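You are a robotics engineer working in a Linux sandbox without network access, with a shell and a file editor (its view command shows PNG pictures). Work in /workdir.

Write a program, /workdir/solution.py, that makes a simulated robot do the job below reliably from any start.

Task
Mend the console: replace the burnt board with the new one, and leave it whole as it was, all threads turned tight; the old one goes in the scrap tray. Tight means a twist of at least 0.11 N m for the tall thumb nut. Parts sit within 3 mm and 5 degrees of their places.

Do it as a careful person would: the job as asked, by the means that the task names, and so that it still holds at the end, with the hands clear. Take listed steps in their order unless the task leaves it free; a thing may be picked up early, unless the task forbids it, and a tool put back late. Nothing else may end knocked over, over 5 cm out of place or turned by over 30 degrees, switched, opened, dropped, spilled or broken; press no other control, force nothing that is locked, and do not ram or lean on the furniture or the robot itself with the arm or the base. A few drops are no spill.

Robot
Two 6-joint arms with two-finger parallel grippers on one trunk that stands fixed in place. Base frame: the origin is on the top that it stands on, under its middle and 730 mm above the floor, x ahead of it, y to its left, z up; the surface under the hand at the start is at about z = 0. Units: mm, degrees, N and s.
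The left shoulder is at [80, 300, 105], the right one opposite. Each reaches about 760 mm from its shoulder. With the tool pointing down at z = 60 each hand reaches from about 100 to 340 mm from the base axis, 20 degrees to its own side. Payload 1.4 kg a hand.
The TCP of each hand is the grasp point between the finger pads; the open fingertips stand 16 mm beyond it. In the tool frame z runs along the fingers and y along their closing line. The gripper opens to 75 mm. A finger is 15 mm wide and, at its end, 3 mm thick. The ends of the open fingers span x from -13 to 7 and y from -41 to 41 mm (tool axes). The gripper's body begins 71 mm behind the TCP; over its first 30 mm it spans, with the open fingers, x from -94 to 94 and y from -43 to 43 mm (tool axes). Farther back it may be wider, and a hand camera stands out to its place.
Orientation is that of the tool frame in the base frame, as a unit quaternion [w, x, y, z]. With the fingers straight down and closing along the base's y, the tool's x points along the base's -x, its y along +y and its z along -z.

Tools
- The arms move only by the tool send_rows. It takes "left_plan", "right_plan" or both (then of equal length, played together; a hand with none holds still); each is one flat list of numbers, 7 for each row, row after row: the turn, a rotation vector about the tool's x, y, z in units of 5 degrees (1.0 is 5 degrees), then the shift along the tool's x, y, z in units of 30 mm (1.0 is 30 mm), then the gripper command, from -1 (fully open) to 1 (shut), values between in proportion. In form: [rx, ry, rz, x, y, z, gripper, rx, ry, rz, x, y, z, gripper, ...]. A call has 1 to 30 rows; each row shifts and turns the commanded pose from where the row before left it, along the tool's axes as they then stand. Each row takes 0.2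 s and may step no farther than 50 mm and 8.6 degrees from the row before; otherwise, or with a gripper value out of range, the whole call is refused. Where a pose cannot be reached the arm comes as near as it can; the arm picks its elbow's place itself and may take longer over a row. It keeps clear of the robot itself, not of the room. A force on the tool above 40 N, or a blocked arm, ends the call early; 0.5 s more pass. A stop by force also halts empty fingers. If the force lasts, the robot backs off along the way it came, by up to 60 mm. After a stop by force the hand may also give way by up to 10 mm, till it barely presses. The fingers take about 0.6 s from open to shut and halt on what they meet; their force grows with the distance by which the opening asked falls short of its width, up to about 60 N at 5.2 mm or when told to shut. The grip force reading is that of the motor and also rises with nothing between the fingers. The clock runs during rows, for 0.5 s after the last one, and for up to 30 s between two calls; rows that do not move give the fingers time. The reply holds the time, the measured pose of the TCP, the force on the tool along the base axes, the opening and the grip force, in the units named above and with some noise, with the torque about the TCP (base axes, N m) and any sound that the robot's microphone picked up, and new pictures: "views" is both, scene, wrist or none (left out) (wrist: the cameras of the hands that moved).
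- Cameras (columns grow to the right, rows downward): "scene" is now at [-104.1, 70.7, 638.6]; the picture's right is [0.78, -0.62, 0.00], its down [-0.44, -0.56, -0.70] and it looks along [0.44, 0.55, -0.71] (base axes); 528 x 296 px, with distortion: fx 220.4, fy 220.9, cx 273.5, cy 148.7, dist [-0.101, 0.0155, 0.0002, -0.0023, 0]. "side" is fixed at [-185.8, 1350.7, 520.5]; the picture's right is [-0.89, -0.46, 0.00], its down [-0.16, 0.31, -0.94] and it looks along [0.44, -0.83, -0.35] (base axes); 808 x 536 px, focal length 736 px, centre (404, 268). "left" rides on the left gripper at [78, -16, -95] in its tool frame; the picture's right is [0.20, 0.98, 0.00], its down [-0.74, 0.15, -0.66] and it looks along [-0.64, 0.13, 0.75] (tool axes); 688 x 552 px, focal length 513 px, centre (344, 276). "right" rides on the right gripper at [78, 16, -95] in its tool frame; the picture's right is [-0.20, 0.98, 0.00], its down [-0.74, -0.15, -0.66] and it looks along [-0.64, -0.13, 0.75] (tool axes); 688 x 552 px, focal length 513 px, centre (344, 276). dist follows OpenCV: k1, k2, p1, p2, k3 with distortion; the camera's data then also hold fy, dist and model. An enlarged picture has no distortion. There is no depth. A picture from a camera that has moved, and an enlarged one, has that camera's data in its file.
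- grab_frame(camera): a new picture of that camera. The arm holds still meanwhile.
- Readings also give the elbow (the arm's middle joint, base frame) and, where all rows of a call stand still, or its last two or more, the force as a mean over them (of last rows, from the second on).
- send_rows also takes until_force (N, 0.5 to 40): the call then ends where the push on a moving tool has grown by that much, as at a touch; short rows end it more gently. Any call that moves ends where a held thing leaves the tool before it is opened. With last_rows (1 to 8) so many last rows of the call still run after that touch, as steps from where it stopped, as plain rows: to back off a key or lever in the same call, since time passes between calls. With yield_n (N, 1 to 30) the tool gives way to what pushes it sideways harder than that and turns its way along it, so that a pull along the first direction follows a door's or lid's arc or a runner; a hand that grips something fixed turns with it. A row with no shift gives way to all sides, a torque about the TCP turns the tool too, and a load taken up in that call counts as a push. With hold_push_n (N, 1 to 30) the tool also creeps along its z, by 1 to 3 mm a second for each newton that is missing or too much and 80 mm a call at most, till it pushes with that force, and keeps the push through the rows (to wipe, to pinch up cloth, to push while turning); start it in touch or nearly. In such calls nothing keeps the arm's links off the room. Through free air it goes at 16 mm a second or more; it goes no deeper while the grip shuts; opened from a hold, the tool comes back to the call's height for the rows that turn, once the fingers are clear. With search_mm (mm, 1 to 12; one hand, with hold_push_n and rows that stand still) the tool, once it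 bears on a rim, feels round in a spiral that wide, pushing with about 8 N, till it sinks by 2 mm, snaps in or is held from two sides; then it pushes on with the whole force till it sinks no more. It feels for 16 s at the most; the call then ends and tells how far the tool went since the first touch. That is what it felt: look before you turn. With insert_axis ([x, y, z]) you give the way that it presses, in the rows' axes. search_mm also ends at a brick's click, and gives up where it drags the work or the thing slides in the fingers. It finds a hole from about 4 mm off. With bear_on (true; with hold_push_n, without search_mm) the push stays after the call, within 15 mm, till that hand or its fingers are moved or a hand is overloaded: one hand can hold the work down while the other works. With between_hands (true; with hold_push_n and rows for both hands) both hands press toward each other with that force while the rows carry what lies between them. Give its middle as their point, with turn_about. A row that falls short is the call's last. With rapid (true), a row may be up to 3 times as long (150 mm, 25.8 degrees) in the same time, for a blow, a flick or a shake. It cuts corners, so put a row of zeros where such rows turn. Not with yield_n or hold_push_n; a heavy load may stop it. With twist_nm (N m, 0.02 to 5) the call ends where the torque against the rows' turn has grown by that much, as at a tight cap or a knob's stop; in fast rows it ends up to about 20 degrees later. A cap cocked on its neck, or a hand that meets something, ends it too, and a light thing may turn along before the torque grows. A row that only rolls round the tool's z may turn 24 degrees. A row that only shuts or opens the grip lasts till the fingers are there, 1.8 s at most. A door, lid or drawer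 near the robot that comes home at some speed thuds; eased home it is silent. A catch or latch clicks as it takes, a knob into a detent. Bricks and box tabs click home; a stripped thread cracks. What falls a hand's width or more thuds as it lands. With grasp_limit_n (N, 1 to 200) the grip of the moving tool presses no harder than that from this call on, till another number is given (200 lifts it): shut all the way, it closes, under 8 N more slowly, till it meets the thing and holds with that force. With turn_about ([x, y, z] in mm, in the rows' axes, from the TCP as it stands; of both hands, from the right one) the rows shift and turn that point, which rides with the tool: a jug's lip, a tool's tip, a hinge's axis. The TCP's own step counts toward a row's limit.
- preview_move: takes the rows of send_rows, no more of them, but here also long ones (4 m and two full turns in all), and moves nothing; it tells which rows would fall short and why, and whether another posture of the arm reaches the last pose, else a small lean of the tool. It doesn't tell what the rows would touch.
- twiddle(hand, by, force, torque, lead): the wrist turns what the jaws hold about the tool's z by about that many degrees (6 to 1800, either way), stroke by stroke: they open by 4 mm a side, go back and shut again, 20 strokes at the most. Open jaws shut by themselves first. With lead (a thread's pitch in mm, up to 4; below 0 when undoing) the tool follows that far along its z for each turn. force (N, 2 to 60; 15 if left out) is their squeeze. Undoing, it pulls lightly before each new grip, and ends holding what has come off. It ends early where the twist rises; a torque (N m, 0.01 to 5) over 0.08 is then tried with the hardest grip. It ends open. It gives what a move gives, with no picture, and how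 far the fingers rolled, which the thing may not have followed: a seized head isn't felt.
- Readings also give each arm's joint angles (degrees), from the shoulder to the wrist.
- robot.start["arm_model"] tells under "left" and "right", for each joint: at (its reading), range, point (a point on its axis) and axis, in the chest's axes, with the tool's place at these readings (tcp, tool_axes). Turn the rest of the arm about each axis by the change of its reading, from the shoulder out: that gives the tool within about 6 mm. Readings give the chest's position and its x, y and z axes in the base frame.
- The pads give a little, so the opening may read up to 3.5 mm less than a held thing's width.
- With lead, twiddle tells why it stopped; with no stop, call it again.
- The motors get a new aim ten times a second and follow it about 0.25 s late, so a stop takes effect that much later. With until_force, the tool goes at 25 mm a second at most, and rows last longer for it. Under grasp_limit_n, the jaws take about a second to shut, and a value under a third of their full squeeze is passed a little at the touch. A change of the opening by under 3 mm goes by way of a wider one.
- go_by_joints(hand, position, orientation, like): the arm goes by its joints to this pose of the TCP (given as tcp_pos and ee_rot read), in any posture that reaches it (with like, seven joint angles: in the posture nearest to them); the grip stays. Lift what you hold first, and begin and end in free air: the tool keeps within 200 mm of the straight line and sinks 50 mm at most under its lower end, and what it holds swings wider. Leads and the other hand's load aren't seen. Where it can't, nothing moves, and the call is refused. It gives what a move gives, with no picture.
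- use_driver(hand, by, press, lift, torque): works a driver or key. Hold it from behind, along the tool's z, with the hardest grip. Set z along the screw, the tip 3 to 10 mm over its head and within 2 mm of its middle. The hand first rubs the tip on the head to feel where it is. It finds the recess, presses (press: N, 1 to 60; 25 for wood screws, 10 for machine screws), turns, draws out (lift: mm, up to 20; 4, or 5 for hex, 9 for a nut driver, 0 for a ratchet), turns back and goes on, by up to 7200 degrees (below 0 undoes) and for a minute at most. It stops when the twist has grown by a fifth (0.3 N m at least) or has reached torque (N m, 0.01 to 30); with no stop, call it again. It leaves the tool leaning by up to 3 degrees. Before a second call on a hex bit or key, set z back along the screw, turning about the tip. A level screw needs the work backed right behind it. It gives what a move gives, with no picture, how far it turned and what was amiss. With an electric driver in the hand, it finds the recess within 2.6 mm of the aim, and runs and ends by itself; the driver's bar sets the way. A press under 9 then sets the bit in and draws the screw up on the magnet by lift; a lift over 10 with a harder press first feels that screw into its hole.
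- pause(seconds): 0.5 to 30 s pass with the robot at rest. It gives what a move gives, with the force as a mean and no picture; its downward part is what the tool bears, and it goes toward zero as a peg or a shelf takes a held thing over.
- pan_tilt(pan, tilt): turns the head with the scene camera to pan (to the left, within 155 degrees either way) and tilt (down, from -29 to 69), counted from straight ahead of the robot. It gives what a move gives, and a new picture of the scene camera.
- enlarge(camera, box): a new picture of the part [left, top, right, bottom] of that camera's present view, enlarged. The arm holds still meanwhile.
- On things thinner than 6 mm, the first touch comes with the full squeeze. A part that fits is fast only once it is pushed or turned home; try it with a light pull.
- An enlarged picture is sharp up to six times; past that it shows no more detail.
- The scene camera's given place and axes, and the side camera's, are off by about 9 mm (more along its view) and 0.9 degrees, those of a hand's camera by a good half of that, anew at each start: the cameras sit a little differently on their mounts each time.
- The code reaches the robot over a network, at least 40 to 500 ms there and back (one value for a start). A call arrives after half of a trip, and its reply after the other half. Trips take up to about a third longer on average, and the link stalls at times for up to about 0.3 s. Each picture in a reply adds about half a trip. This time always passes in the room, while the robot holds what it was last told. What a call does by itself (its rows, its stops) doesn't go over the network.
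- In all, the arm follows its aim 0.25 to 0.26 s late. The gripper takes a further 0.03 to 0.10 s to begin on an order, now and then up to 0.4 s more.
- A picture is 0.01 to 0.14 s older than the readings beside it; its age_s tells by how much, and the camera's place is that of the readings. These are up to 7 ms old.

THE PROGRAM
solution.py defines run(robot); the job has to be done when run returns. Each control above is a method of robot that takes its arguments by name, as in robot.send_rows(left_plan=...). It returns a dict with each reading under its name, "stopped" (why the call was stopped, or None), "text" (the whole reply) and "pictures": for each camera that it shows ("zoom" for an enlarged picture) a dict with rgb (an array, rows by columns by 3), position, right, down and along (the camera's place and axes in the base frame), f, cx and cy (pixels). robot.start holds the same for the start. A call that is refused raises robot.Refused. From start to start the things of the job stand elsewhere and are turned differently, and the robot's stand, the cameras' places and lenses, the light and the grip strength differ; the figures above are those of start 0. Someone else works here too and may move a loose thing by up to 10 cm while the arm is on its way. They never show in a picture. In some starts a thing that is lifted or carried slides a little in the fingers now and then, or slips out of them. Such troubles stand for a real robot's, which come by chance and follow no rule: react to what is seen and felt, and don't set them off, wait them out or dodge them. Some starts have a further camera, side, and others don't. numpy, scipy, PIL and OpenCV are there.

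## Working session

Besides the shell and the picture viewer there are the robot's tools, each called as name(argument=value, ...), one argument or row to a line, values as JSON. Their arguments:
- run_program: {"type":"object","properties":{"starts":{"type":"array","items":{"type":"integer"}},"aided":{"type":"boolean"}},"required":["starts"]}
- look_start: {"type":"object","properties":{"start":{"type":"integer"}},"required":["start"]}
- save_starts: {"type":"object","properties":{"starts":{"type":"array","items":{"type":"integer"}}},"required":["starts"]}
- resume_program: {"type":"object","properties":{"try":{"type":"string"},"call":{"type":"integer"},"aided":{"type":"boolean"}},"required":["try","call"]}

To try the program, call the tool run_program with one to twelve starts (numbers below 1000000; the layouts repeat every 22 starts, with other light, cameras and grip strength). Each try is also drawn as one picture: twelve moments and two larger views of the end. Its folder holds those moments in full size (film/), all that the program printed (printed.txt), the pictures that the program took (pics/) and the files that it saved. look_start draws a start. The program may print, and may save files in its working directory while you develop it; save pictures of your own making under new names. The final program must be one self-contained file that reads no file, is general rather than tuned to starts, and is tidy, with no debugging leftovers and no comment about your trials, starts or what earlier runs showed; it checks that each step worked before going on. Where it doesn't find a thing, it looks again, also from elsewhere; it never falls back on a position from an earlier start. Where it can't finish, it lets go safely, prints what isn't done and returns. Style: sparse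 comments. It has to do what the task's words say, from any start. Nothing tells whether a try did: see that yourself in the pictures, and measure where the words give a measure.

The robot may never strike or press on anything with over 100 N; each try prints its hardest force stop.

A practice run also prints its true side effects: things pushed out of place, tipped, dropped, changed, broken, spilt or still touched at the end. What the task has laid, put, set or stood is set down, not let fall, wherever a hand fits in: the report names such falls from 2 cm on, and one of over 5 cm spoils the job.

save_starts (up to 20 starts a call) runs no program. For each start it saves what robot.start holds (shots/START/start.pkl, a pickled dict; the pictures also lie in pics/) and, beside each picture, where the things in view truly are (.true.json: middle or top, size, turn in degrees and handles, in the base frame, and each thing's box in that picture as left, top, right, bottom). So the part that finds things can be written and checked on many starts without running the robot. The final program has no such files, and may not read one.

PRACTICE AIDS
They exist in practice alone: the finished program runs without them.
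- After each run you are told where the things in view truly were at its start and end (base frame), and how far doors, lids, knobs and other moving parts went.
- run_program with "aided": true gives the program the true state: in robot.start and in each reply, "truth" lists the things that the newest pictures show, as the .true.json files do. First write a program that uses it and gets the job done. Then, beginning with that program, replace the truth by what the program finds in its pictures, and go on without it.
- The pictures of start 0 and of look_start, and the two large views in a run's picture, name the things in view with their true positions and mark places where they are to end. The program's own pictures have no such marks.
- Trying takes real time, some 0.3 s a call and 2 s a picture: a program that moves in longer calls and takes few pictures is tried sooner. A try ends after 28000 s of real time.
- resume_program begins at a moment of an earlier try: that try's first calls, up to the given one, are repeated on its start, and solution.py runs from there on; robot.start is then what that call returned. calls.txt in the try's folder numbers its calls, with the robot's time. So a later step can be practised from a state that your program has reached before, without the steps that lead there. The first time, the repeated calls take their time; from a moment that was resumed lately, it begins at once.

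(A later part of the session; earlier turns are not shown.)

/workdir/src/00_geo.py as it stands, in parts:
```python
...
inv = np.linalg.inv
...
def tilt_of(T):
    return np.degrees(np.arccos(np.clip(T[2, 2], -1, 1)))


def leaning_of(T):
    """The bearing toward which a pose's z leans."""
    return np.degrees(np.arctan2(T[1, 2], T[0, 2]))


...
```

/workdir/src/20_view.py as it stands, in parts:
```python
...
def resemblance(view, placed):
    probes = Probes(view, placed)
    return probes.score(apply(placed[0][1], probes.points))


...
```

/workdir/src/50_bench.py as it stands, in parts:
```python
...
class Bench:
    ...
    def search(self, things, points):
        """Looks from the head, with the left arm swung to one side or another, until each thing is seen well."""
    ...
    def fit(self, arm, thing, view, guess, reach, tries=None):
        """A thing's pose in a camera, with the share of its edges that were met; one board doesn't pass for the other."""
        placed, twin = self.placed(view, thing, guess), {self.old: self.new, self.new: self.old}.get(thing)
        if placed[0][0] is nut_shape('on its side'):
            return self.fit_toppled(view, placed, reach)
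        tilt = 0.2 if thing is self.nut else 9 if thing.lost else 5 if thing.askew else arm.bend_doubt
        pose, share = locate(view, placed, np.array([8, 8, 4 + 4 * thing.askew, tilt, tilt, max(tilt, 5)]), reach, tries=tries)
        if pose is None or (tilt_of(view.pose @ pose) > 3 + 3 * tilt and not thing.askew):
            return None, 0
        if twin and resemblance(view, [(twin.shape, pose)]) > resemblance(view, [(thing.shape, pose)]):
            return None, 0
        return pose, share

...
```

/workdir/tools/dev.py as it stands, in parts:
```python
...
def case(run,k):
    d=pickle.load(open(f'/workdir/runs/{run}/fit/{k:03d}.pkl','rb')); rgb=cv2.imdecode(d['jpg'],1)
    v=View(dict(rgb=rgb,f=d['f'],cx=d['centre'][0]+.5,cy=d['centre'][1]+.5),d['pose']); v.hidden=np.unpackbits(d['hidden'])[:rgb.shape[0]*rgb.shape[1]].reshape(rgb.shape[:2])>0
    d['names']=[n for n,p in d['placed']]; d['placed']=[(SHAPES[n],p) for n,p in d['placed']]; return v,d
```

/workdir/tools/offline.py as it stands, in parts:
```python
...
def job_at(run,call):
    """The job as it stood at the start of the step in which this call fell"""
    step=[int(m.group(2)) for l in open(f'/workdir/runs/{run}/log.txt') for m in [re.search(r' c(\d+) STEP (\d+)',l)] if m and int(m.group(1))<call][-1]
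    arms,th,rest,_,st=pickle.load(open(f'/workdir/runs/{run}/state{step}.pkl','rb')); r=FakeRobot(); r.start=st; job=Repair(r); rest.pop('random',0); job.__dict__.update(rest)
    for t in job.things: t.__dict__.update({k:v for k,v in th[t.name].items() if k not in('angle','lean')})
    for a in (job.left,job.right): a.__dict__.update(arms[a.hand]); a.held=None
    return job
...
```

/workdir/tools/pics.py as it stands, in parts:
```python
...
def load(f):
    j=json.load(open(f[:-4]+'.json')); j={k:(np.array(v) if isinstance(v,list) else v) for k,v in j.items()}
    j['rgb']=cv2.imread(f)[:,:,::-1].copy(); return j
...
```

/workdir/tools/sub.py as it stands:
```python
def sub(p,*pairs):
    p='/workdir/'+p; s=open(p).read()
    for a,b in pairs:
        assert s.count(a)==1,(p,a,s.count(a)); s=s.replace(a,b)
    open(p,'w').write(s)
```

```bash
cd /workdir; cat src/60_job.py; cat tools/hooks.py
```

```text
# The job

SWING = 102
THREAD = 4.2
TWIST = 0.17
SHELL_SHIFTS = [(0, 0), (2.5, 0), (-2.5, 0), (0, 2.5), (0, -2.5), (3, 3), (-3, -3), (3, -3), (-3, 3)]


class Repair(Handler):
    def survey(self):
        arm, shell, points = self.left, self.shell, [(300, 20), (300, 420)]
        arm.calibrate()
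        self.search([shell], points)
        guess = shell.pose
        self.hunt(arm, shell)
        error = (shell.pose - guess)[:2, 3]
        if norm(error) < 50:
            self.head_error = at(*error) @ self.head_error
        for seen in self.grounds.values():
            seen[:] = False
        self.search([self.new, self.tray], points)
        self.glance(120, 120)
        self.outline_mat()
        shell.spot = self.free_spot(shell, shell.pose, lambda pose: self.flips(arm, shell, raised(pose, 20), shell.pose))

    def set_aside(self, thing):
        self.grab(thing, anyhow=True)
        self.lift(self.left)
        self.put_aside(self.left)

    def face_nut(self, roll):
        """Takes the nut's seat, which is at the top of the thread, to be turned so that the hand holds it at this roll."""
        nut = self.nut
        nut.seat = at(*nut.seat[:3, 3], self.left.polar(self.seat_of(nut))[1] + roll - yaw_of(self.base.pose))
        self.move(self.base, self.base.pose)

    def stroke(self, axis, angle, rise=0.0, **options):
        """Turns the held nut about the upright axis of a pose."""
        arm, count = self.left, int(abs(angle) / 7.5) + 1
        now = inv(axis) @ arm.tool @ arm.in_hand
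        start = at(z=now[2, 3], yaw=yaw_of(now)) @ inv(arm.in_hand)
        path = [arm.posture(axis @ at(z=share * rise, yaw=share * angle) @ start) for share in np.arange(1, count + 1) / count]
        return arm.follow(path, learn=0, **options)

    def regrip(self, roll):
        """Lets go of the nut on its stud, swings back and takes it again."""
        arm, nut = self.left, self.nut
        self.face_nut(roll)
        arm.relax()
        arm.held = None
        arm.grip(38)
        arm.go(raised(arm.tool, 8), step=8, learn=0)
        path = arm.line([raised(nut.pose @ nut.grasp(0), 8)], turn=18)
        arm.follow(path + path[-1:], rapid=True, learn=0)
        moved = self.see(arm, self.base)
        if moved is not None and moved < 8:
            self.face_nut(roll)
            arm.go(nut.pose @ nut.grasp(0), step=4)
            arm.settle(nut.pose @ nut.grasp(0), 1.3, 3)
            if self.clasp(arm, nut, Hold(nut.grasp(0), nut.width, True)):
                return
        arm.go(raised(arm.tool, 25), step=8)
        self.grab(nut)

    def nut_comes_off(self):
        arm = self.left
        rise = -arm.push(-7)
        if rise > 2 or arm.force[2] > -4:
            rise -= arm.push(-7)
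        return rise > 6

    def unscrew(self):
        arm, nut = self.left, self.nut
        if not nut.seated:
            return self.set_aside(nut)
        self.face_nut(-SWING)
        self.grab(nut)
        for _ in range(30):
            self.stroke(level(arm.tool @ arm.in_hand), SWING - arm.roll(arm.tool), 2.5)
            if self.nut_comes_off():
                nut.seated = False
                return self.put_aside(arm)
            self.regrip(-SWING)
        raise Trouble('the thumb nut does not come off')

    def place_in_tray(self):
        """A pose for the burnt board in the tray, as near its middle as the hand can get."""
        arm, tray, lie = self.left, self.tray, self.righted(self.left, 15)
        outward = at(yaw=arm.polar(tray.pose)[1])[:3, 0]
        for shift in (0, 12, 20):
            poses = [at(*tray.pose[:3, 3] + shift * outward + 4 * UP, yaw_of(tray.pose) + turn) for turn in range(0, 360, 30)]
            poses.sort(key=lambda pose: abs(arm.roll(pose @ lie @ inv(arm.in_hand))) + 200 * abs((inv(tray.pose) @ pose)[0, 1]))
            for pose in poses @ lie:
                if tray.covers(apply(pose, self.old.bulk), -9).all() and arm.reaches(pose @ inv(arm.in_hand)):
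                    return pose
        raise Trouble('the scrap tray is out of reach')

    def scrapped(self):
        return self.tray.covers(self.old.middle, -15) and self.old.middle[2] < MAT_TOP + 21

    def scrap(self):
        arm, old, tray = self.left, self.old, self.tray
        self.hunt(arm, tray)
        if self.scrapped():
            return
        self.grab(old, anyhow=True)
        self.lift(arm)
        self.find(arm, tray, lambda: raised(self.place_in_tray() @ inv(arm.in_hand), 36))
        if not self.set_down(arm, self.place_in_tray()) or not self.scrapped():
            raise Trouble('the burnt board does not lie in the tray')

    def fetch(self, thing):
        self.grab(thing, self.seat_of(thing))
        self.lift(self.left)

    def press(self, depth):
        """Sinks the held thing onto its seat and presses; tells how far above the seat it stays."""
        arm = self.left
        goal = self.seat_of(arm.held) @ inv(arm.in_hand)
        arm.go(raised(goal, -depth), step=2, learn=0, rest=3)
        return arm.tool[2, 3] - goal[2, 3]

    def snaps(self):
        self.left.sound = ''
        for depth in (18, 26):
            if self.press(depth) < 5 and 'snap' in self.left.sound:
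                return True
        return False

    def check(self, thing, within, sunk=0.0):
        """Lets go of a part that has gone in, and sees that it sits right."""
        arm = self.left
        thing.seated = True
        self.release(arm)
        for _ in range(3):
            off = self.misfit(arm, thing, sunk)
            if off is not None and (abs(off) < within).all():
                return
            arm.go(raised(arm.tool @ at(12), 8))
        thing.seated, thing.lost = False, True
        raise Trouble(f'the {thing.name} does not sit right')

    def fit_board(self):
        self.fetch(self.new)
        self.insert(lambda: self.press(4) < 2.5)
        self.check(self.new, [2, 2, 2.5, 3, 3, 3])

    def nut_catches(self):
        arm = self.left
        arm.push(3)
        self.stroke(level(arm.tool @ arm.in_hand), -SWING - arm.roll(arm.tool), -4, rest=2, twist_nm=0.1)
        return not self.nut_comes_off()

    def tighten(self, idle):
        """One stroke on the nut; tells whether it has got tight. idle gathers the torque that the wrist reads by itself."""
        arm = self.left
        arm.push(3)
        axis = level(arm.tool @ arm.in_hand)
        stopped = self.stroke(axis, -SWING - arm.roll(arm.tool), -4, rest=2, twist_nm=0.1)
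        if not stopped and len(idle) < 7:
            idle.append(arm.torque)
        elif stopped or arm.torque > np.median(idle) + 0.1:
            twists = [0, 0]
            while arm.roll(arm.tool) > -SWING - 5 and len(twists) < 60:
                self.stroke(axis, -5, rest=2)
                twists.append(arm.torque - np.median(idle))
                if np.mean(twists[-3:]) > TWIST:
                    return True
        return False

    def start_nut(self):
        nut = self.nut
        self.grab(nut)
        self.lift(self.left)
        self.face_nut(SWING)
        self.insert(self.nut_catches)
        nut.seated = True
        self.regrip(SWING)

    def fasten(self):
        arm, nut = self.left, self.nut
        if nut.seated:
            self.face_nut(SWING)
            self.grab(nut)
        else:
            self.start_nut()
        idle = [0.05]
        for _ in range(25):
            if self.tighten(idle):
                return self.check(nut, [3, 3, 2.2, 3, 3, 180], THREAD)
            self.regrip(SWING)
        raise Trouble('the thumb nut does not get tight')

    def close_shell(self):
        """The shell hides the base, so the empty hand first measures the base from the very pose that it will come back to."""
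        arm, shell, base = self.left, self.shell, self.base
        if shell.covers(apply(base.pose, base.bulk), 0).any():
            self.set_aside(shell)
        flips = self.flips(arm, shell, shell.pose, self.seat_of(shell)) or self.flips(arm, shell, self.seat_of(shell)) or [0]
        arm.opening = 75
        self.find(arm, base, lambda: raised(self.seat_of(shell) @ shell.grasp(flips[0]), 15))
        arm.go(raised(self.seat_of(shell) @ shell.grasp(flips[0]), 4), step=5)
        self.see(arm, base)
        known, bend = base.pose, arm.bend
        self.fetch(shell)
        self.find(arm, base, lambda: self.above_seat(64, y=-90))
        if norm(gap_between(known, base.pose)[[0, 1, 5]]) > 11:
            raise Trouble('the console has been moved')
        arm.bend = bend
        self.move(base, known)
        self.travel(arm, self.above_seat(20))
        for shift in SHELL_SHIFTS:
            self.move(base, known @ at(*shift))
            if self.feel_in(self.snaps):
                return self.check(shell, [10, 10, 4, 3, 3, 4])
        raise Trouble('the top shell does not snap on')

    def insert_cartridge(self):
        self.fetch(self.cartridge)
        self.insert(self.snaps)
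        self.check(self.cartridge, [3, 3, 2.5, 4, 4, 4])

    def steps(self):
        return [
            ('find the parts', self.survey),
            ('take the cartridge out', lambda: self.set_aside(self.cartridge)),
            ('take the top shell off', lambda: self.set_aside(self.shell)),
            ('undo the thumb nut', self.unscrew),
            ('put the burnt board in the scrap tray', self.scrap),
            ('fit the new board', self.fit_board),
            ('turn the thumb nut tight', self.fasten),
            ('put the top shell on', self.close_shell),
            ('put the cartridge in', self.insert_cartridge),
            ('take the hands away', lambda: self.rest(self.left)),
        ]

    def attempt(self, step):
        """Does a step, beginning it again after trouble; gives the last trouble if it doesn't succeed."""
        trouble = None
        for _ in range(6):
            try:
                if trouble:
                    self.regroup()
                step()
                return None
            except (Trouble, self.robot.Refused) as error:
                trouble = error
        return trouble

    def give_up(self):
        for arm in (self.right, self.left):
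            with suppress(Trouble, self.robot.Refused):
                if arm.held and not arm.held.seated:
                    self.put_aside(arm)
            with suppress(Trouble, self.robot.Refused):
                if arm.held:
                    arm.touch(arm.tool, 150)
                    self.release(arm)
                self.rest(arm)


def run(robot):
    job = Repair(robot)
    steps = job.steps()
    for number, (_, step) in enumerate(steps):
        trouble = job.attempt(step)
        if trouble:
            job.give_up()
            print(f'Stopped because {trouble}. Not done: {"; ".join(name for name, _ in steps[number:])}.')
            return


# ---- dev hooks
import pickle, sys, os, traceback
np.set_printoptions(precision=1, suppress=True, linewidth=220)
CASES={}; CALLS=[0]; NOW=[0.0]; LOG=[]; SHOT=[0]
def say(*a): print(f'{NOW[0]:6.1f} c{CALLS[0]}',*a,file=open('log.txt','a'))
class Spy:
    def __init__(s,robot): s.__dict__['r']=robot
    def __getattr__(s,k):
        f=getattr(s.r,k)
        if k in('start','Refused'): return f
        def g(**kw):
            try: r=f(**kw)
            except Exception as e: say('EXC',k,e); raise
            CALLS[0]+=1; NOW[0]=r.get('t',NOW[0])
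            if r.get('truth') and r.get('pictures'):
                say('      truth',*[f"{t['name'].split()[-1][:5]}{np.array(t['centre']).round(1).tolist()}{t.get('yaw',0):.0f}" for t in r['truth'] if 'centre' in t and t['name'].split()[-1] in('nut','base','board')])
            odd={a:v for a,v in r.items() if not(a.startswith(('left_','right_','chest','head','left joints','right joints','stopped in')) or a in('t','text','truth','pictures')) and v}
            if odd: say('  !',k,odd)
            return r
        return g
def wrapm(cls,name,show):
    f=getattr(cls,name)
    def g(self,*a,**k):
        r=f(self,*a,**k); show(self,r,*a,**k); return r
    setattr(cls,name,g)
def P(T): return None if T is None else np.r_[T[:3,3],yaw_of(T)]
def TP(T): return np.r_[T[:3,3],yaw_of(T@DOWN),(T@DOWN)[:2,2]*57.3]
_follow=Arm.follow
def follow(self,path,**k):
    r=_follow(self,path,**k); e=gap_between(self.fk(path[-1]),self.reading)
    LOG.append(dict(t=NOW[0],call=CALLS[0],aim=self.aim.copy(),q=self.q.copy(),goal=path[-1],force=self.force,torque=self.torque,gap=self.gap,tool=self.tool,leads=self.leads.copy()))
    say('    mv',sys._getframe(1).f_code.co_name,len(path),TP(self.tool),'err',e,'F',self.force,'M',self.torque,'gap',self.gap)
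    return r
Arm.follow=follow
wrapm(Arm,'grip',lambda s,r,*a,**k:say('   grip',a,s.gap,TP(s.tool)))
wrapm(Arm,'touch',lambda s,r,*a,**k:say('   touch',r))
wrapm(Arm,'calibrate',lambda s,r:say(' mount',untwist(inv(twist(np.array(MOUNTS[s.hand])))@s.mount)))
def draw(view,placed,tag):
    im=(255*(view.rgb/255.)**.7).astype(np.uint8).copy(); shape,pose=placed[0]
    idx,ac,st=visible_edges(view,placed)
    if len(idx):
        px=view.project(apply(pose,shape.points[idx])); o,w=find_edges(view,px,ac,st,3); ok=((abs(o)<1.3)&(w>0)).any(1)
        for p,k in zip(px,ok): cv2.circle(im,tuple(np.round(p*8).astype(int).tolist()),7,(0,255,0) if k else (255,0,255),-1,cv2.LINE_AA,3)
    cv2.putText(im,tag,(5,im.shape[0]-10),0,.7,(255,255,0),2); os.makedirs('fit',exist_ok=True)
    cv2.imwrite(f'fit/{SHOT[0]:03d}.jpg',im[:,:,::-1]); SHOT[0]+=1
JOB=[None]
def nm(shape): return next((t.name for t in JOB[0].things if t.shape is shape),next((f'thumb nut@{a}' for a,l in ((0,'upright'),(77,'on its side'),(180,'on its head')) if nut_shape(l) is shape),'?'))
_locate=locate
def locate(view,placed,spread,reach=0,least=.5,tries=None):
    pose,share=_locate(view,placed,spread,reach,least,tries)
    if tries and pose is None and getattr(view,'kept',0): return pose,share
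    return keep(view,placed,spread,reach,pose,share)
_toppled=Bench.fit_toppled
Bench.fit_toppled=lambda s,view,placed,reach:keep(view,placed,None,reach,*_toppled(s,view,placed,reach))
def keep(view,placed,spread,reach,pose,share):
    n=nm(placed[0][0]); view.kept=1
    say(f'  fit#{SHOT[0]}',n,'NONE' if pose is None else f'{share:.2f} {untwist(inv(placed[0][1])@pose)}')
    os.makedirs('fit',exist_ok=True)
    pickle.dump(dict(jpg=cv2.imencode('.png',view.rgb)[1],f=view.f,centre=view.centre,pose=view.pose,hidden=np.packbits(view.hidden),placed=[(nm(s),p) for s,p in placed],spread=spread,reach=reach,found=pose,share=share,call=CALLS[0]),open(f'fit/{SHOT[0]:03d}.pkl','wb'))
    draw(view,placed if pose is None else along_with(placed,pose),f'{SHOT[0]} c{CALLS[0]} {n} '+('NONE' if pose is None else f'{share:.2f}'))
    return pose,share
def _spot(s,r,view,thing):
    say('  spot',thing.name,P(r[0]),round(r[1],2))
wrapm(Bench,'spot_in',_spot)
wrapm(Bench,'scan',lambda s,r,arm,t:say('  SCAN',t.name,r,f'tilt {tilt_of(t.pose):.0f} dir {leaning_of(t.pose):.0f}',t.middle))
wrapm(Bench,'see',lambda s,r,arm,thing,*a,**k:say('  see',thing.name,P(thing.pose),f'tilt {tilt_of(thing.pose):.0f}'*thing.askew,None if r is None else round(r,1),'bend',arm.bend[:2]))
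wrapm(Bench,'see_held',lambda s,r,arm,*a:say('  HELD off',untwist(inv(s.seat_of(arm.held))@arm.tool@arm.in_hand),'inhand',untwist(inv(arm.in_hand@arm.held.grasp(180*(arm.in_hand[1,1]<0))))))
def _tr(self,*a): Exception.__init__(self,*a); say('TROUBLE',*a,[f.name for f in traceback.extract_stack()[-12:-1] if f.name not in('g','follow','attempt','run')])
Trouble.__init__=_tr
for _n in('hunt','recover','regroup','bring','give_up','search','put_aside','insert','regrip','feel_in'):
    def _pre(n=_n):
        f=getattr(Repair,n)
        def g(self,*a,**k):
            say(' >',n,*[getattr(x,'name',getattr(x,'hand','')) for x in a]); return f(self,*a,**k)
        setattr(Repair,n,g)
    _pre()
wrapm(Bench,'misfit',lambda s,r,arm,t,*a:say('  MISFIT',t.name,r))
wrapm(Bench,'free_spot',lambda s,r,thing,*a:say(' spot for',thing.name,P(r)))
wrapm(Handler,'pinch',lambda s,r,arm,t:say('  PINCH',t.name,r and (TP(t.pose@r.grasp),f'w {r.width:.1f} theta {tilt_of(r.grasp@DOWN):.0f} room {s.clearance(t.pose@r.grasp,t,r.width):.1f}',apply(r.grasp,[0,0,10]))))
wrapm(Handler,'clear_place',lambda s,r,arm:say('  PLACE',arm.held.name,P(r),f'tilt {tilt_of(r):.0f} lean {tilt_of(r@inv(arm.in_hand)@DOWN):.0f}'))
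wrapm(Handler,'clasp',lambda s,r,arm,t,h:h.proper and r or say('  CLASP',t.name,r,h.proper,round(h.width,1)))
DROP=[]; STEPNO=[-1]; RNG=[None]; _travel=Bench.travel
def travel(self,arm,goal):
    if RNG[0] is None: RNG[0]=np.random.default_rng(int(abs(self.robot.start['left_tcp_pos'][0]*1e4+self.robot.start['right_tcp_pos'][1]*10)))
    if not(arm.held and STEPNO[0] in DROP and norm(gap_between(arm.tool,goal)[:2])>40): return _travel(self,arm,goal)
    DROP.remove(STEPNO[0]); play=arm.play
    def spoilt(aims,**k):
        del arm.play; aims=list(aims); n=min(int(RNG[0].uniform(.1,1)*len(aims))+2,30,len(aims)); rows=[]
        for i,aim in enumerate(aims[:n]):
            if i==n-2: arm.opening=min(arm.gap+8,75)
            rows.append(arm.row(arm.aim,aim)); arm.aim=aim
        say('INJECTED drop',arm.held.name,n,len(aims)); arm.note(self.robot.send_rows(**arm.plan(rows),views='none')); arm.go.__self__.opening=0
        arm.play([arm.aim]*3)
    arm.play=spoilt; return _travel(self,arm,goal)
Bench.travel=travel
_steps=Repair.steps
def steps(self):
    JOB[0]=self; out=[('regroup',self.regroup)] if PATCH else []
    for k,(name,f) in enumerate(_steps(self)):
        def g(k=k,name=name,f=f):
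            say('STEP',k,name); STEPNO[0]=k; save(self,k)
            try: f()
            finally: pickle.dump(LOG,open('log.pkl','wb'))
        if FIRST<=k<=LAST: out.append((name,g))
    return out
Repair.steps=steps
def save(job,k):
    arms={a.hand:{x:(v.name if isinstance(v,Thing) else v) for x,v in a.__dict__.items() if x!='robot'} for a in (job.left,job.right)}
    th={t.name:{x:v for x,v in t.__dict__.items() if x in('pose','seated','spot','seat','lost','askew')} for t in job.things}
    rest={x:v for x,v in job.__dict__.items() if not isinstance(v,(Arm,Thing,Spy)) and x!='things'}
    pickle.dump((arms,th,rest,CALLS[0],{x:job.robot.start[x] for x in job.robot.start if x!='truth'}),open(f'state{k}.pkl','wb'))
_run=run
def run(robot):
    global FIRST,LAST,STATE,PATCH
    spy=Spy(robot)
    if CASES and robot.start['t']>1:
        FIRST,LAST,STATE,PATCH=CASES[min(CASES,key=lambda t:abs(t-robot.start['t']))]
    if STATE:
        arms,th,rest,CALLS[0],st=pickle.load(open(STATE,'rb')); spy.__dict__['start']=st; _init=Repair.__init__
        def init(job,r):
            _init(job,r); job.__dict__.update(rest)
            for t in job.things: t.__dict__.update(th[t.name])
            for a in (job.left,job.right):
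                a.__dict__.update(arms[a.hand]); a.held=next((t for t in job.things if t.name==a.held),None)
            exec(PATCH,dict(globals(),job=job,now=robot.start,L=job.left))
        Repair.__init__=init
    try: _run(spy)
    except Exception: say('CRASH',traceback.format_exc()); raise
    say('END')
```

```bash
cd /workdir; cat tools/offline.py; echo ------; cat /tmp/t5.py; echo -----; cat tools/dev.py; echo ----; cat tools/at.py; cat tools/digest.py; cat tools/sub.py
```

```text
exec(open('/workdir/tools/dev.py').read())
import re,time
from scans import scans
class FakeRobot:
    class Refused(Exception): pass
    def preview_move(s,**k): return {'text':''}
def job_at(run,call):
    """The job as it stood at the start of the step in which this call fell"""
    step=[int(m.group(2)) for l in open(f'/workdir/runs/{run}/log.txt') for m in [re.search(r' c(\d+) STEP (\d+)',l)] if m and int(m.group(1))<call][-1]
    arms,th,rest,_,st=pickle.load(open(f'/workdir/runs/{run}/state{step}.pkl','rb')); r=FakeRobot(); r.start=st; job=Repair(r); rest.pop('random',0); job.__dict__.update(rest)
    for t in job.things: t.__dict__.update({k:v for k,v in th[t.name].items() if k not in('angle','lean')})
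    for a in (job.left,job.right): a.__dict__.update(arms[a.hand]); a.held=None
    return job
def stand(job,view):
    L=job.left; L.bend=np.zeros(3); L.reading=view.pose@inv(L.mount); L.look=lambda:view
def rescan(run,c,k,name):
    job=job_at(run,c); v,d=case(run,k); stand(job,v); t=next(t for t in job.things if t.name==name)
    t.pose=level(v.pose@d['placed'][0][1]); t.pose[2,3]=6; t.seated=False; t.lost=t.askew=True
    return job,t,v,job.scan(job.left,t)
------
exec(open('/workdir/tools/offline.py').read())
name=sys.argv[1]; runs=sorted(os.path.basename(r) for r in glob.glob('/workdir/runs/02[56]_start*')); S=scans(runs,name); R=[]
for run,c,k,ok,txt in [s for r in runs for s in [s for s in S if s[0]==r][:int(sys.argv[2])]]:
    t0=time.time(); job,t,v,r=rescan(run,c,k,name); R.append((run,c,k,name,r,t.pose,[(o.name,o.pose) for o in job.things]))
    print(run[-3:],c,txt.split()[0] if ok else '-',*([t.middle.round(),f'tilt {tilt_of(t.pose):3.0f} dir {leaning_of(t.pose):4.0f}'] if r else ['NONE']),f'{time.time()-t0:.0f}s',flush=True)
pickle.dump(R,open(f'/tmp/t5_{name[:3]}.pkl','wb'))
-----
import sys,os,pickle,glob,json
sys.path.insert(0,'/workdir/tools')
for f in sorted(glob.glob('/workdir/src/*.py')): exec(compile(open(f).read(),f,'exec'))
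from pics import load,rect
np.set_printoptions(precision=2,suppress=True,linewidth=200)
def overlay(view,shape,pose,others=(),g=.7,im=None,s=1):
    if im is None: im=cv2.resize((255*(view.rgb/255.)**g).astype(np.uint8),None,fx=s,fy=s,interpolation=cv2.INTER_CUBIC)
    idx,ac,st=visible_edges(view,[(shape,pose),*others])
    if len(idx):
      px=view.project(apply(pose,shape.points[idx])); o,w=find_edges(view,px,ac,st,3); ok=((abs(o)<1.3)&(w>0)).any(1)
      for p,k in zip(px,ok): cv2.circle(im,tuple(np.round(((p+.5)*s-.5)*8).astype(int).tolist()),8,(0,255,0) if k else (255,0,255),-1,cv2.LINE_AA,3)
    return im
def grid(ims,cols,out='/workdir/view/a.png',w=None):
    if w: ims=[cv2.resize(i,(w,int(i.shape[0]*w/i.shape[1])),interpolation=cv2.INTER_AREA) for i in ims]
    h=max(i.shape[0] for i in ims); w=max(i.shape[1] for i in ims); W=np.zeros((h*((len(ims)+cols-1)//cols),w*cols,3),np.uint8)
    for k,i in enumerate(ims): W[h*(k//cols):h*(k//cols)+i.shape[0],w*(k%cols):w*(k%cols)+i.shape[1]]=i
    cv2.imwrite(out,W[:,:,::-1])
def fit_params(build,par,free,views,poses,spread,others=None,reaches=(6,4,3,2),psig=3.,extra=None,group=None,backdrop='mat',keep=None,quiet=False,spacing=2.):
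    """Joint edge fit of shape parameters and poses. build(par,i)->solids; group[i]=pose index of view i"""
    par=dict(par); p0=dict(par); poses=list(poses); P0=list(poses); n=len(poses); m=len(free)
    if group is None: group=list(range(n))
    if extra is None: extra=[0]*len(views)
    for reach in reaches:
        H=np.zeros((m+6*n,m+6*n)); g=np.zeros(m+6*n); tot=[]; cache={}
        for i,v in enumerate(views):
            if extra[i] not in cache:
                S=Shape(build(par,extra[i]),spacing); dS=[]
                for k in free:
                    so=build(dict(par,**{k:par[k]+.01}),extra[i]); D=[]
                    for a,b in zip(S.solids,so):
                        for (a0,a1),(b0,b1) in zip(a.edges,b.edges):
                            L=norm(a1-a0)
                            if L>.05:
                                q=max(1,round(L/spacing)); t=(np.arange(q)[:,None]+.5)/q; D.append(((b0-a0)*(1-t)+(b1-a1)*t)/.01)
                    dS.append(np.concatenate(D))
                cache[extra[i]]=S,(np.stack(dS,2) if m else np.zeros((len(S.points),3,0)))
            S,dS=cache[extra[i]]; gi=group[i]; P=poses[gi]
            idx,ac,st=visible_edges(v,[(S,P),*(others(i,P) if others else ())])
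            if keep is not None: k=keep(S.points[idx]); idx,ac,st=idx[k],ac[k],st[k]
            if len(idx)<5: tot.append(0); continue
            pts=S.points[idx]; o,w=find_edges(v,v.project(apply(P,pts)),ac,st,reach)
            W=w/(1+(o/(.5*reach))**2)**2; pk=np.arange(len(idx)),W.argmax(1); o=o[pk]; W=W[pk]; tot.append(((abs(o)<1)&(W>0)).mean())
            J=np.einsum('nk,nkj->nj',ac,pixel_jacobian(v,P,pts)); Jp=np.einsum('nj,njk->nk',J[:,:3],dS[idx])
            A=np.c_[Jp,J]; ii=np.r_[:m,m+6*gi:m+6*gi+6]
            H[np.ix_(ii,ii)]+=A.T*W@A; g[ii]+=A.T*W@o
        for gi in range(n):
            ii=np.arange(m+6*gi,m+6*gi+6); k=1/np.square(spread,dtype=float); H[ii,ii]+=k; g[ii]-=k*untwist(inv(P0[gi])@poses[gi])
        H[range(m),range(m)]+=1/psig**2; g[:m]-=np.array([par[k]-p0[k] for k in free])/psig**2
        x=np.linalg.solve(H,g)
        for j,k in enumerate(free): par[k]+=x[j]
        poses=[P@twist(x[m+6*i:m+6*i+6]) for i,P in enumerate(poses)]
    sd=np.sqrt(np.diag(inv(H)))
    if not quiet: print(', '.join(f'{k}={par[k]:.2f}({sd[j]:.2f})' for j,k in enumerate(free))); print('share',np.array(tot))
    return par,poses
def logs(run):
    """picture file -> log entry (matched by content)"""
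    L=pickle.load(open(f'/workdir/runs/{run}/log.pkl','rb')); out={}
    for f in sorted(glob.glob(f'/workdir/runs/{run}/pics/*_left.png')+glob.glob(f'/workdir/runs/{run}/pics/*_right.png')):
        p=load(f); c=f.split('_')[-1][:-4]
        for l in L:
            if c in l.get('pictures',{}) and np.array_equal(l['pictures'][c]['rgb'][:20],p['rgb'][:20]): out[os.path.basename(f)[:-4]]=l
    return out
def mosaic(views,poses,z,x0,y0,x1,y1,s,g=.6,ticks=10,how='median'):
    A=np.array([[1/s,0,x0],[0,-1/s,y1],[0,0,z],[0,0,1]]); st=[]
    for v,M in zip(views,poses):
        H=np.array([[v.f,0,v.centre[0]],[0,v.f,v.centre[1]],[0,0,1]])@M[:3]@A; sz=(int((x1-x0)*s),int((y1-y0)*s))
        im=cv2.warpPerspective(v.rgb,H,sz,flags=cv2.WARP_INVERSE_MAP|cv2.INTER_CUBIC).astype(np.float32)
        m=cv2.warpPerspective((~v.hidden).astype(np.uint8),H,sz,flags=cv2.WARP_INVERSE_MAP|cv2.INTER_NEAREST); im[m==0]=np.nan; st.append(im.astype(np.float16))
    import warnings; warnings.simplefilter('ignore')
    im=np.concatenate([np.nan_to_num((np.nanmedian if how=='median' else np.nanmean)(np.array([a[r:r+50] for a in st],np.float32),0)) for r in range(0,sz[1],50)]); im=(255*(im/255)**g).astype(np.uint8).copy()
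    for x in range(int(np.ceil(x0/ticks)*ticks),int(x1),ticks): u=int((x-x0)*s); cv2.line(im,(u,0),(u,8),(255,255,0)); cv2.putText(im,str(x),(u-8,20),0,.35,(255,255,0))
    for y in range(int(np.ceil(y0/ticks)*ticks),int(y1),ticks): u=int((y1-y)*s); cv2.line(im,(0,u),(8,u),(255,255,0)); cv2.putText(im,str(y),(10,u+4),0,.35,(255,255,0))
    return im
NOM={'left':twist(np.array([78.1,-16.4,-94.5,-34.31,-28.0,74.72])),'right':twist(np.array([78.1,16.4,-94.5,-29.46,-36.24,96.82]))}
MOUNTS={(k//2,['left','right'][k%2]):inv(p) for k,p in enumerate(pickle.load(open('/workdir/view/mounts.pkl','rb'))[1])}
def mask(v,gap,mount):
    m=np.zeros(v.hidden.shape,np.uint8); m[-60:]=1
    for s in finger_shape(gap).solids: cv2.fillConvexPoly(m,cv2.convexHull(v.project(apply(inv(mount),s.corners)).astype(np.int32)),1)
    v.hidden=cv2.dilate(m,np.ones((9,9)))>0; return v
def crop(f,x,y,w,s,g=.6,h=None):
    rgb=load(f)['rgb'] if isinstance(f,str) else f
    return cv2.resize((255*(rgb[y:y+(h or w),x:x+w]/255.)**g).astype(np.uint8),None,fx=s,fy=s,interpolation=cv2.INTER_CUBIC)
def colours(views,shapes,poses,acc=None):
    acc={} if acc is None else acc
    for v,S,P in zip(views,shapes,poses):
        px=np.stack(np.meshgrid(np.arange(0,v.size[0],3),np.arange(0,v.size[1],3)),-1); d,n,c,it,ow=cast(v.rays(px.reshape(-1,2)),[(S,P)])
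        up=n@P[:3,2]; lab=np.where(it<0,-1,c*2+(up<.7)).reshape(px.shape[:2]).astype(np.float32)
        ok=(cv2.erode(lab,np.ones((3,3)))==cv2.dilate(lab,np.ones((3,3))))&(lab>=0)&~v.hidden[::3,::3]
        for l in np.unique(lab[ok]).astype(int): acc.setdefault(NAMES[l//2]+['','|side'][l%2],[]).append(v.rgb[::3,::3][ok&(lab==l)])
    return acc
def report(acc):
    for k,a in sorted(acc.items()):
        a=np.concatenate(a); f=features(a); print(f'{k:14s}',len(a),np.median(a,0),'f',np.median(f,0),'10%',np.percentile(f,10,0),'90%',np.percentile(f,90,0))
SHAPES={'console':base_shape(),'top shell':shell_shape(),'cartridge':cartridge_shape(),'thumb nut':nut_shape(),'burnt board':board_shape(True),'new board':board_shape(False),'scrap tray':tray_shape()}
SHAPES.update({f'thumb nut@{a}':nut_shape(l) for a,l in ((0,'upright'),(7,'upright'),(77,'on its side'),(110,'on its side'),(180,'on its head'))})
def case(run,k):
    d=pickle.load(open(f'/workdir/runs/{run}/fit/{k:03d}.pkl','rb')); rgb=cv2.imdecode(d['jpg'],1)
    v=View(dict(rgb=rgb,f=d['f'],cx=d['centre'][0]+.5,cy=d['centre'][1]+.5),d['pose']); v.hidden=np.unpackbits(d['hidden'])[:rgb.shape[0]*rgb.shape[1]].reshape(rgb.shape[:2])>0
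    d['names']=[n for n,p in d['placed']]; d['placed']=[(SHAPES[n],p) for n,p in d['placed']]; return v,d
----
import sys,re
exec(open('/workdir/tools/dev.py').read())
# at.py cols width run:call ... : the hand's picture of that call
ims=[]
for a in sys.argv[3:]:
    run,c=a.split(':'); run=run.replace('_','_start') if 'start' not in run else run
    ks=[int(m.group(1)) for l in open(f'/workdir/runs/{run}/log.txt') for m in [re.search(rf' c{c} +fit#(\d+) ',l)] if m]
    v,d=case(run,ks[-1]); im=(255*(v.rgb/255.)**.7).astype(np.uint8).copy()
    if d['found'] is not None: im=overlay(v,d['placed'][0][0],d['found'],im=im)
    cv2.putText(im,f'{a} #{ks[-1]}',(5,540),0,.9,(255,255,0),2); ims.append(im)
grid(ims,int(sys.argv[1]),w=int(sys.argv[2]))
import sys,glob,re,pickle,numpy as np
for d in sorted(glob.glob(f'/workdir/runs/{sys.argv[1]}_*')):
    step=-1; feel={}; regr={}; mis=[]; fmax=(0,0); tw=[]; tr=[]; hunts={}; none={}
    for l in open(d+'/log.txt'):
        if 'STEP' in l: step=int(l.split('STEP')[1].split()[0])
        if '> feel_in' in l: feel[step]=feel.get(step,0)+1
        if '> regrip' in l: regr[step]=regr.get(step,0)+1
        if '> hunt' in l and step>0 and 'tray' not in l: hunts[step]=hunts.get(step,0)+1
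        if ' see ' in l and ' None ' in l: none[step]=none.get(step,0)+1
        if 'MISFIT' in l: v=re.findall(r'-?\d+\.\d*',l.split('MISFIT')[1]); mis.append(l.split('MISFIT')[1].split('[')[0].split()[-1][:4]+':'+(f'{np.hypot(float(v[0]),float(v[1])):.1f}/{float(v[2]):.1f}' if v else 'None'))
        if 'TROUBLE' in l or 'CRASH' in l: tr.append(f'{step}:'+l.split('TROUBLE')[-1].split('[')[0].strip()[4:])
        m=re.search(r'F \[(.*?)\] M (\S+)',l)
        if m:
            fmax=max(fmax,(round(np.linalg.norm(np.array(m[1].split(),float))),step))
            if step==6 and 'mv stroke 1 ' in l: tw.append(float(m[2]))
    print(d[-12:].replace('start',''),l.split()[0],'feel',feel,'regrip',regr,'F',fmax,'tw',len(tw),tw[-3:],*mis,*(['hunt',hunts] if hunts else []),*(['none',none] if none else []),*tr[:4])
def sub(p,*pairs):
    p='/workdir/'+p; s=open(p).read()
    for a,b in pairs:
        assert s.count(a)==1,(p,a,s.count(a)); s=s.replace(a,b)
    open(p,'w').write(s)
```

```bash
cd /workdir; export OMP_NUM_THREADS=1; PYTHONPATH=tools python3 - <<'E'
from sub import sub
sub('src/50_bench.py',("""        if twin and resemblance(view, [(twin.shape, pose)]) > resemblance(view, [(thing.shape, pose)]):
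            return None, 0
""","""        if twin and tilt_of(view.pose @ pose) < 70 and resemblance(view, [(twin.shape, pose)]) > resemblance(view, [(thing.shape, pose)]):
            return None, 0
"""))
E
cat tools/scans.py; python3 - <<'E'
import pickle,numpy as np
exec(open('/workdir/tools/offline.py').read())
for f in ('/tmp/t5_thu.pkl','/tmp/t5_bur.pkl'):
    R=pickle.load(open(f,'rb'))
    for run,c,k,name,r,pose,oth in R:
        if r: print(run,c,k,name,pose[:3,3].round(),round(tilt_of(pose)),round(leaning_of(pose)))
E
```

```text
import re
def scans(runs,name):
    out=[]
    for run in runs:
        last=None
        for l in open(f'/workdir/runs/{run}/log.txt'):
            m=re.search(r' c(\d+) +fit#(\d+) ',l)
            if m: last=int(m.group(2))
            m=re.search(r' c(\d+) +SCAN (.*?) (True|False) (.*)',l)
            if m and m.group(2)==name: out.append((run,int(m.group(1)),last,m.group(3)=='True',m.group(4)))
    return out
025_start133 291 74 thumb nut [414. 406.  11.] 79 78
025_start133 315 89 thumb nut [412. 528.  10.] 80 -58
025_start133 340 100 thumb nut [445. 553.   8.] 0 -128
026_start134 202 41 thumb nut [399. 281.  39.] 180 -82
026_start135 198 32 thumb nut [344. 280.  39.] 180 90
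026_start136 187 32 thumb nut [323. 271.  36.] 179 174
026_start137 187 32 thumb nut [280. 316.   7.] 0 23
026_start137 328 78 thumb nut [279. 388.   6.] 80 68
026_start137 372 93 thumb nut [267. 308.  10.] 79 61
026_start137 374 99 thumb nut [269. 311.   6.] 79 67
026_start137 376 105 thumb nut [268. 305.  13.] 80 66
026_start137 385 111 thumb nut [265. 308.  13.] 79 67
026_start137 387 117 thumb nut [266. 306.  16.] 79 61
026_start137 389 123 thumb nut [268. 307.   9.] 79 64
026_start138 183 32 thumb nut [197. 104.  31.] 180 -43
026_start138 356 118 thumb nut [237. -29.  53.] 180 -108
026_start138 378 132 thumb nut [ 266. -104.   34.] 180 -51
026_start138 434 150 thumb nut [ 296. -104.   36.] 180 -57
026_start138 457 164 thumb nut [ 298. -102.   36.] 180 -56
026_start138 478 178 thumb nut [ 267. -104.   37.] 180 -77
026_start138 504 192 thumb nut [ 266. -107.   35.] 180 -53
026_start138 545 203 thumb nut [417. 419.   8.] 81 101
026_start139 192 37 thumb nut [295. 295.  15.] 81 100
026_start139 194 43 thumb nut [293. 293.  28.] 80 97
026_start139 211 49 thumb nut [296. 293.  16.] 80 97
026_start139 213 55 thumb nut [295. 294.  16.] 82 99
026_start139 215 61 thumb nut [284. 303.  10.] 80 -34
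026_start139 232 67 thumb nut [296. 293.  15.] 81 99
026_start139 234 73 thumb nut [295. 293.  17.] 81 97
026_start140 184 35 thumb nut [396. 299.  10.] 0 -10
026_start141 184 31 thumb nut [324. 327.   7.] 82 180
026_start141 186 37 thumb nut [323. 329.  11.] 82 -177
026_start141 188 43 thumb nut [322. 323.  11.] 80 -180
026_start141 196 49 thumb nut [323. 327.   8.] 80 -177
026_start141 198 55 thumb nut [321. 330.  12.] 81 -175
026_start141 200 61 thumb nut [323. 324.   8.] 80 178
026_start141 210 73 thumb nut [321. 331.   7.] 81 -175
026_start142 191 33 thumb nut [299. 285.  37.] 180 85
026_start143 192 32 thumb nut [293. 287.   7.] 0 177
026_start143 321 86 thumb nut [272. 276.   9.] 0 110
026_start144 188 32 thumb nut [329. 268.  36.] 180 79
026_start145 188 38 thumb nut [349. 312.  14.] 80 166
026_start145 327 88 thumb nut [297. 333.   8.] 81 -83
026_start145 329 94 thumb nut [298. 337.  10.] 81 -86
026_start145 331 101 thumb nut [297. 332.   9.] 80 -87
026_start145 360 111 thumb nut [298. 331.   8.] 79 -86
026_start145 362 118 thumb nut [299. 335.   8.] 80 -85
026_start145 386 131 thumb nut [297. 332.   9.] 80 -82
026_start134 245 52 burnt board [348. 310.  25.] 38 122
026_start134 247 54 burnt board [351. 308.  25.] 36 122
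026_start134 249 56 burnt board [349. 310.  22.] 37 121
026_start134 286 58 burnt board [347. 311.  26.] 38 122
026_start134 288 60 burnt board [350. 309.  25.] 37 123
026_start134 290 62 burnt board [347. 311.  22.] 37 121
026_start135 238 43 burnt board [318. 277.  27.] 32 -147
026_start135 240 46 burnt board [318. 278.  29.] 32 -147
026_start136 225 43 burnt board [239. 405.  23.] 31 96
026_start136 227 45 burnt board [241. 406.  21.] 30 98
026_start136 229 48 burnt board [239. 407.  20.] 30 97
026_start137 229 41 burnt board [274. 463.  30.] 1 -91
026_start138 248 47 burnt board [255. 270.  29.] 14 173
026_start138 250 50 burnt board [255. 268.  33.] 15 169
026_start140 222 43 burnt board [255. 324.  35.] 55 101
026_start140 226 47 burnt board [257. 327.  31.] 54 100
026_start140 269 53 burnt board [256. 327.  32.] 53 101
026_start141 353 250 burnt board [352. 391.  34.] 6 -17
026_start142 239 46 burnt board [286. 388.  20.] 29 18
026_start142 241 48 burnt board [287. 388.  19.] 29 19
026_start142 243 50 burnt board [286. 391.  21.] 29 18
026_start142 281 52 burnt board [287. 392.  20.] 29 19
026_start142 283 55 burnt board [289. 389.  21.] 29 20
026_start143 236 44 burnt board [320. 411.  28.] 12 -93
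026_start143 242 48 burnt board [319. 408.  27.] 11 -95
026_start144 224 43 burnt board [325. 379.  41.] 139 -2
026_start145 228 47 burnt board [346. 403.  20.] 23 127
```

```bash
cd /workdir; ls runs/026_start137 | head -30; ls runs/026_start137/film | head -30; cat runs/026_start137/printed.txt
```

```text
calls.txt
film
film.png
fit
log.pkl
log.txt
pics
printed.txt
solution.py
state0.pkl
state1.pkl
state2.pkl
state3.pkl
state4.pkl
state5.pkl
state6.pkl
00_0s.png
01_52s.png
02_98s.png
03_197s.png
04_395s.png
05_603s.png
06_677s.png
07_814s.png
08_909s.png
09_1006s.png
10_1118s.png
11_1280s.png
Stopped because the thumb nut does not stay upright. Not done: turn the thumb nut tight; put the top shell on; put the cartridge in; take the hands away.
```

```bash
cd /workdir; export OMP_NUM_THREADS=1; cat > /tmp/t6.py <<'E'
exec(open('/workdir/tools/offline.py').read())
# close-range views of the side-lying nut
out=[]
for run in ['025_start133','026_start137','026_start138','026_start139','026_start141','026_start145']:
    L=open(f'/workdir/runs/{run}/log.txt').read().splitlines()
    for i,l in enumerate(L):
        m=re.search(r' c(\d+) +fit#(\d+) thumb nut@77 (\S+)',l)
        if m:
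            v,d=case(run,int(m.group(2))); z=(v.pose@inv(job_at(run,int(m.group(1))).left.mount))[2,3] if 0 else v.pose[2,3]
            if z<190 and (not out or out[-1][:2]!=(run,int(m.group(1)))): out.append((run,int(m.group(1)),int(m.group(2)))); print(run,m.groups(),round(z))
pickle.dump(out,open('/tmp/t6.pkl','wb'))
E
python3 /tmp/t6.py
```

```text
025_start133 ('293', '75', '0.60') 160
025_start133 ('295', '76', '0.51') 135
025_start133 ('302', '77', '0.45') 134
025_start133 ('313', '82', '0.44') 151
025_start133 ('317', '90', '0.61') 103
025_start133 ('320', '91', '0.75') 71
026_start137 ('330', '79', '0.69') 164
026_start137 ('332', '80', '0.57') 140
026_start137 ('339', '81', 'NONE') 146
026_start137 ('349', '85', '0.69') 160
026_start137 ('352', '86', '0.66') 166
026_start137 ('354', '87', '0.49') 137
026_start137 ('504', '305', '0.60') 160
026_start137 ('509', '306', '0.49') 140
026_start137 ('512', '307', '0.59') 165
026_start137 ('514', '308', '0.52') 135
026_start137 ('527', '309', '0.48') 145
026_start137 ('536', '313', '0.48') 162
026_start137 ('540', '321', '0.74') 172
026_start137 ('543', '322', '0.73') 143
026_start137 ('551', '323', '0.65') 149
026_start137 ('560', '327', '0.77') 164
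026_start137 ('564', '335', '0.83') 171
026_start137 ('568', '336', '0.65') 143
026_start137 ('579', '337', '0.69') 146
026_start137 ('588', '338', '0.81') 164
026_start137 ('592', '346', '0.77') 169
026_start137 ('596', '347', '0.71') 144
026_start137 ('604', '348', '0.79') 144
026_start137 ('612', '349', '0.76') 163
026_start137 ('616', '357', '0.75') 169
026_start137 ('619', '358', '0.62') 142
026_start137 ('630', '359', '0.68') 145
026_start137 ('638', '360', '0.82') 163
026_start137 ('642', '368', '0.83') 169
026_start137 ('648', '369', '0.69') 144
026_start137 ('657', '370', '0.76') 145
026_start137 ('666', '371', '0.79') 161
026_start138 ('550', '211', '0.63') 186
026_start138 ('552', '212', '0.51') 162
026_start141 ('312', '237', '0.42') 186
026_start141 ('314', '238', 'NONE') 146
026_start141 ('317', '239', '0.45') 175
026_start141 ('319', '240', '0.47') 149
026_start141 ('325', '241', '0.45') 149
026_start141 ('335', '245', '0.64') 184
026_start145 ('190', '39', '0.61') 163
026_start145 ('192', '40', '0.54') 134
026_start145 ('202', '41', '0.73') 140
026_start145 ('212', '42', '0.69') 155
026_start145 ('297', '76', '0.57') 160
026_start145 ('299', '77', '0.63') 132
026_start145 ('316', '78', '0.61') 139
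026_start145 ('325', '82', '0.73') 149
026_start145 ('333', '102', '0.68') 157
026_start145 ('337', '103', '0.71') 134
026_start145 ('348', '104', '0.75') 137
026_start145 ('358', '105', '0.68') 154
026_start145 ('364', '119', '0.67') 161
026_start145 ('366', '120', '0.69') 135
026_start145 ('375', '121', '0.65') 139
026_start145 ('384', '125', '0.65') 155
026_start145 ('392', '145', '0.73') 159
026_start145 ('394', '146', '0.78') 134
026_start145 ('403', '147', '0.71') 138
026_start145 ('412', '148', '0.74') 151
026_start145 ('420', '168', '0.70') 157
026_start145 ('422', '169', '0.69') 133
026_start145 ('431', '170', '0.60') 139
026_start145 ('440', '174', '0.62') 154
026_start145 ('450', '194', '0.67') 93
026_start145 ('452', '195', '0.71') 67
```

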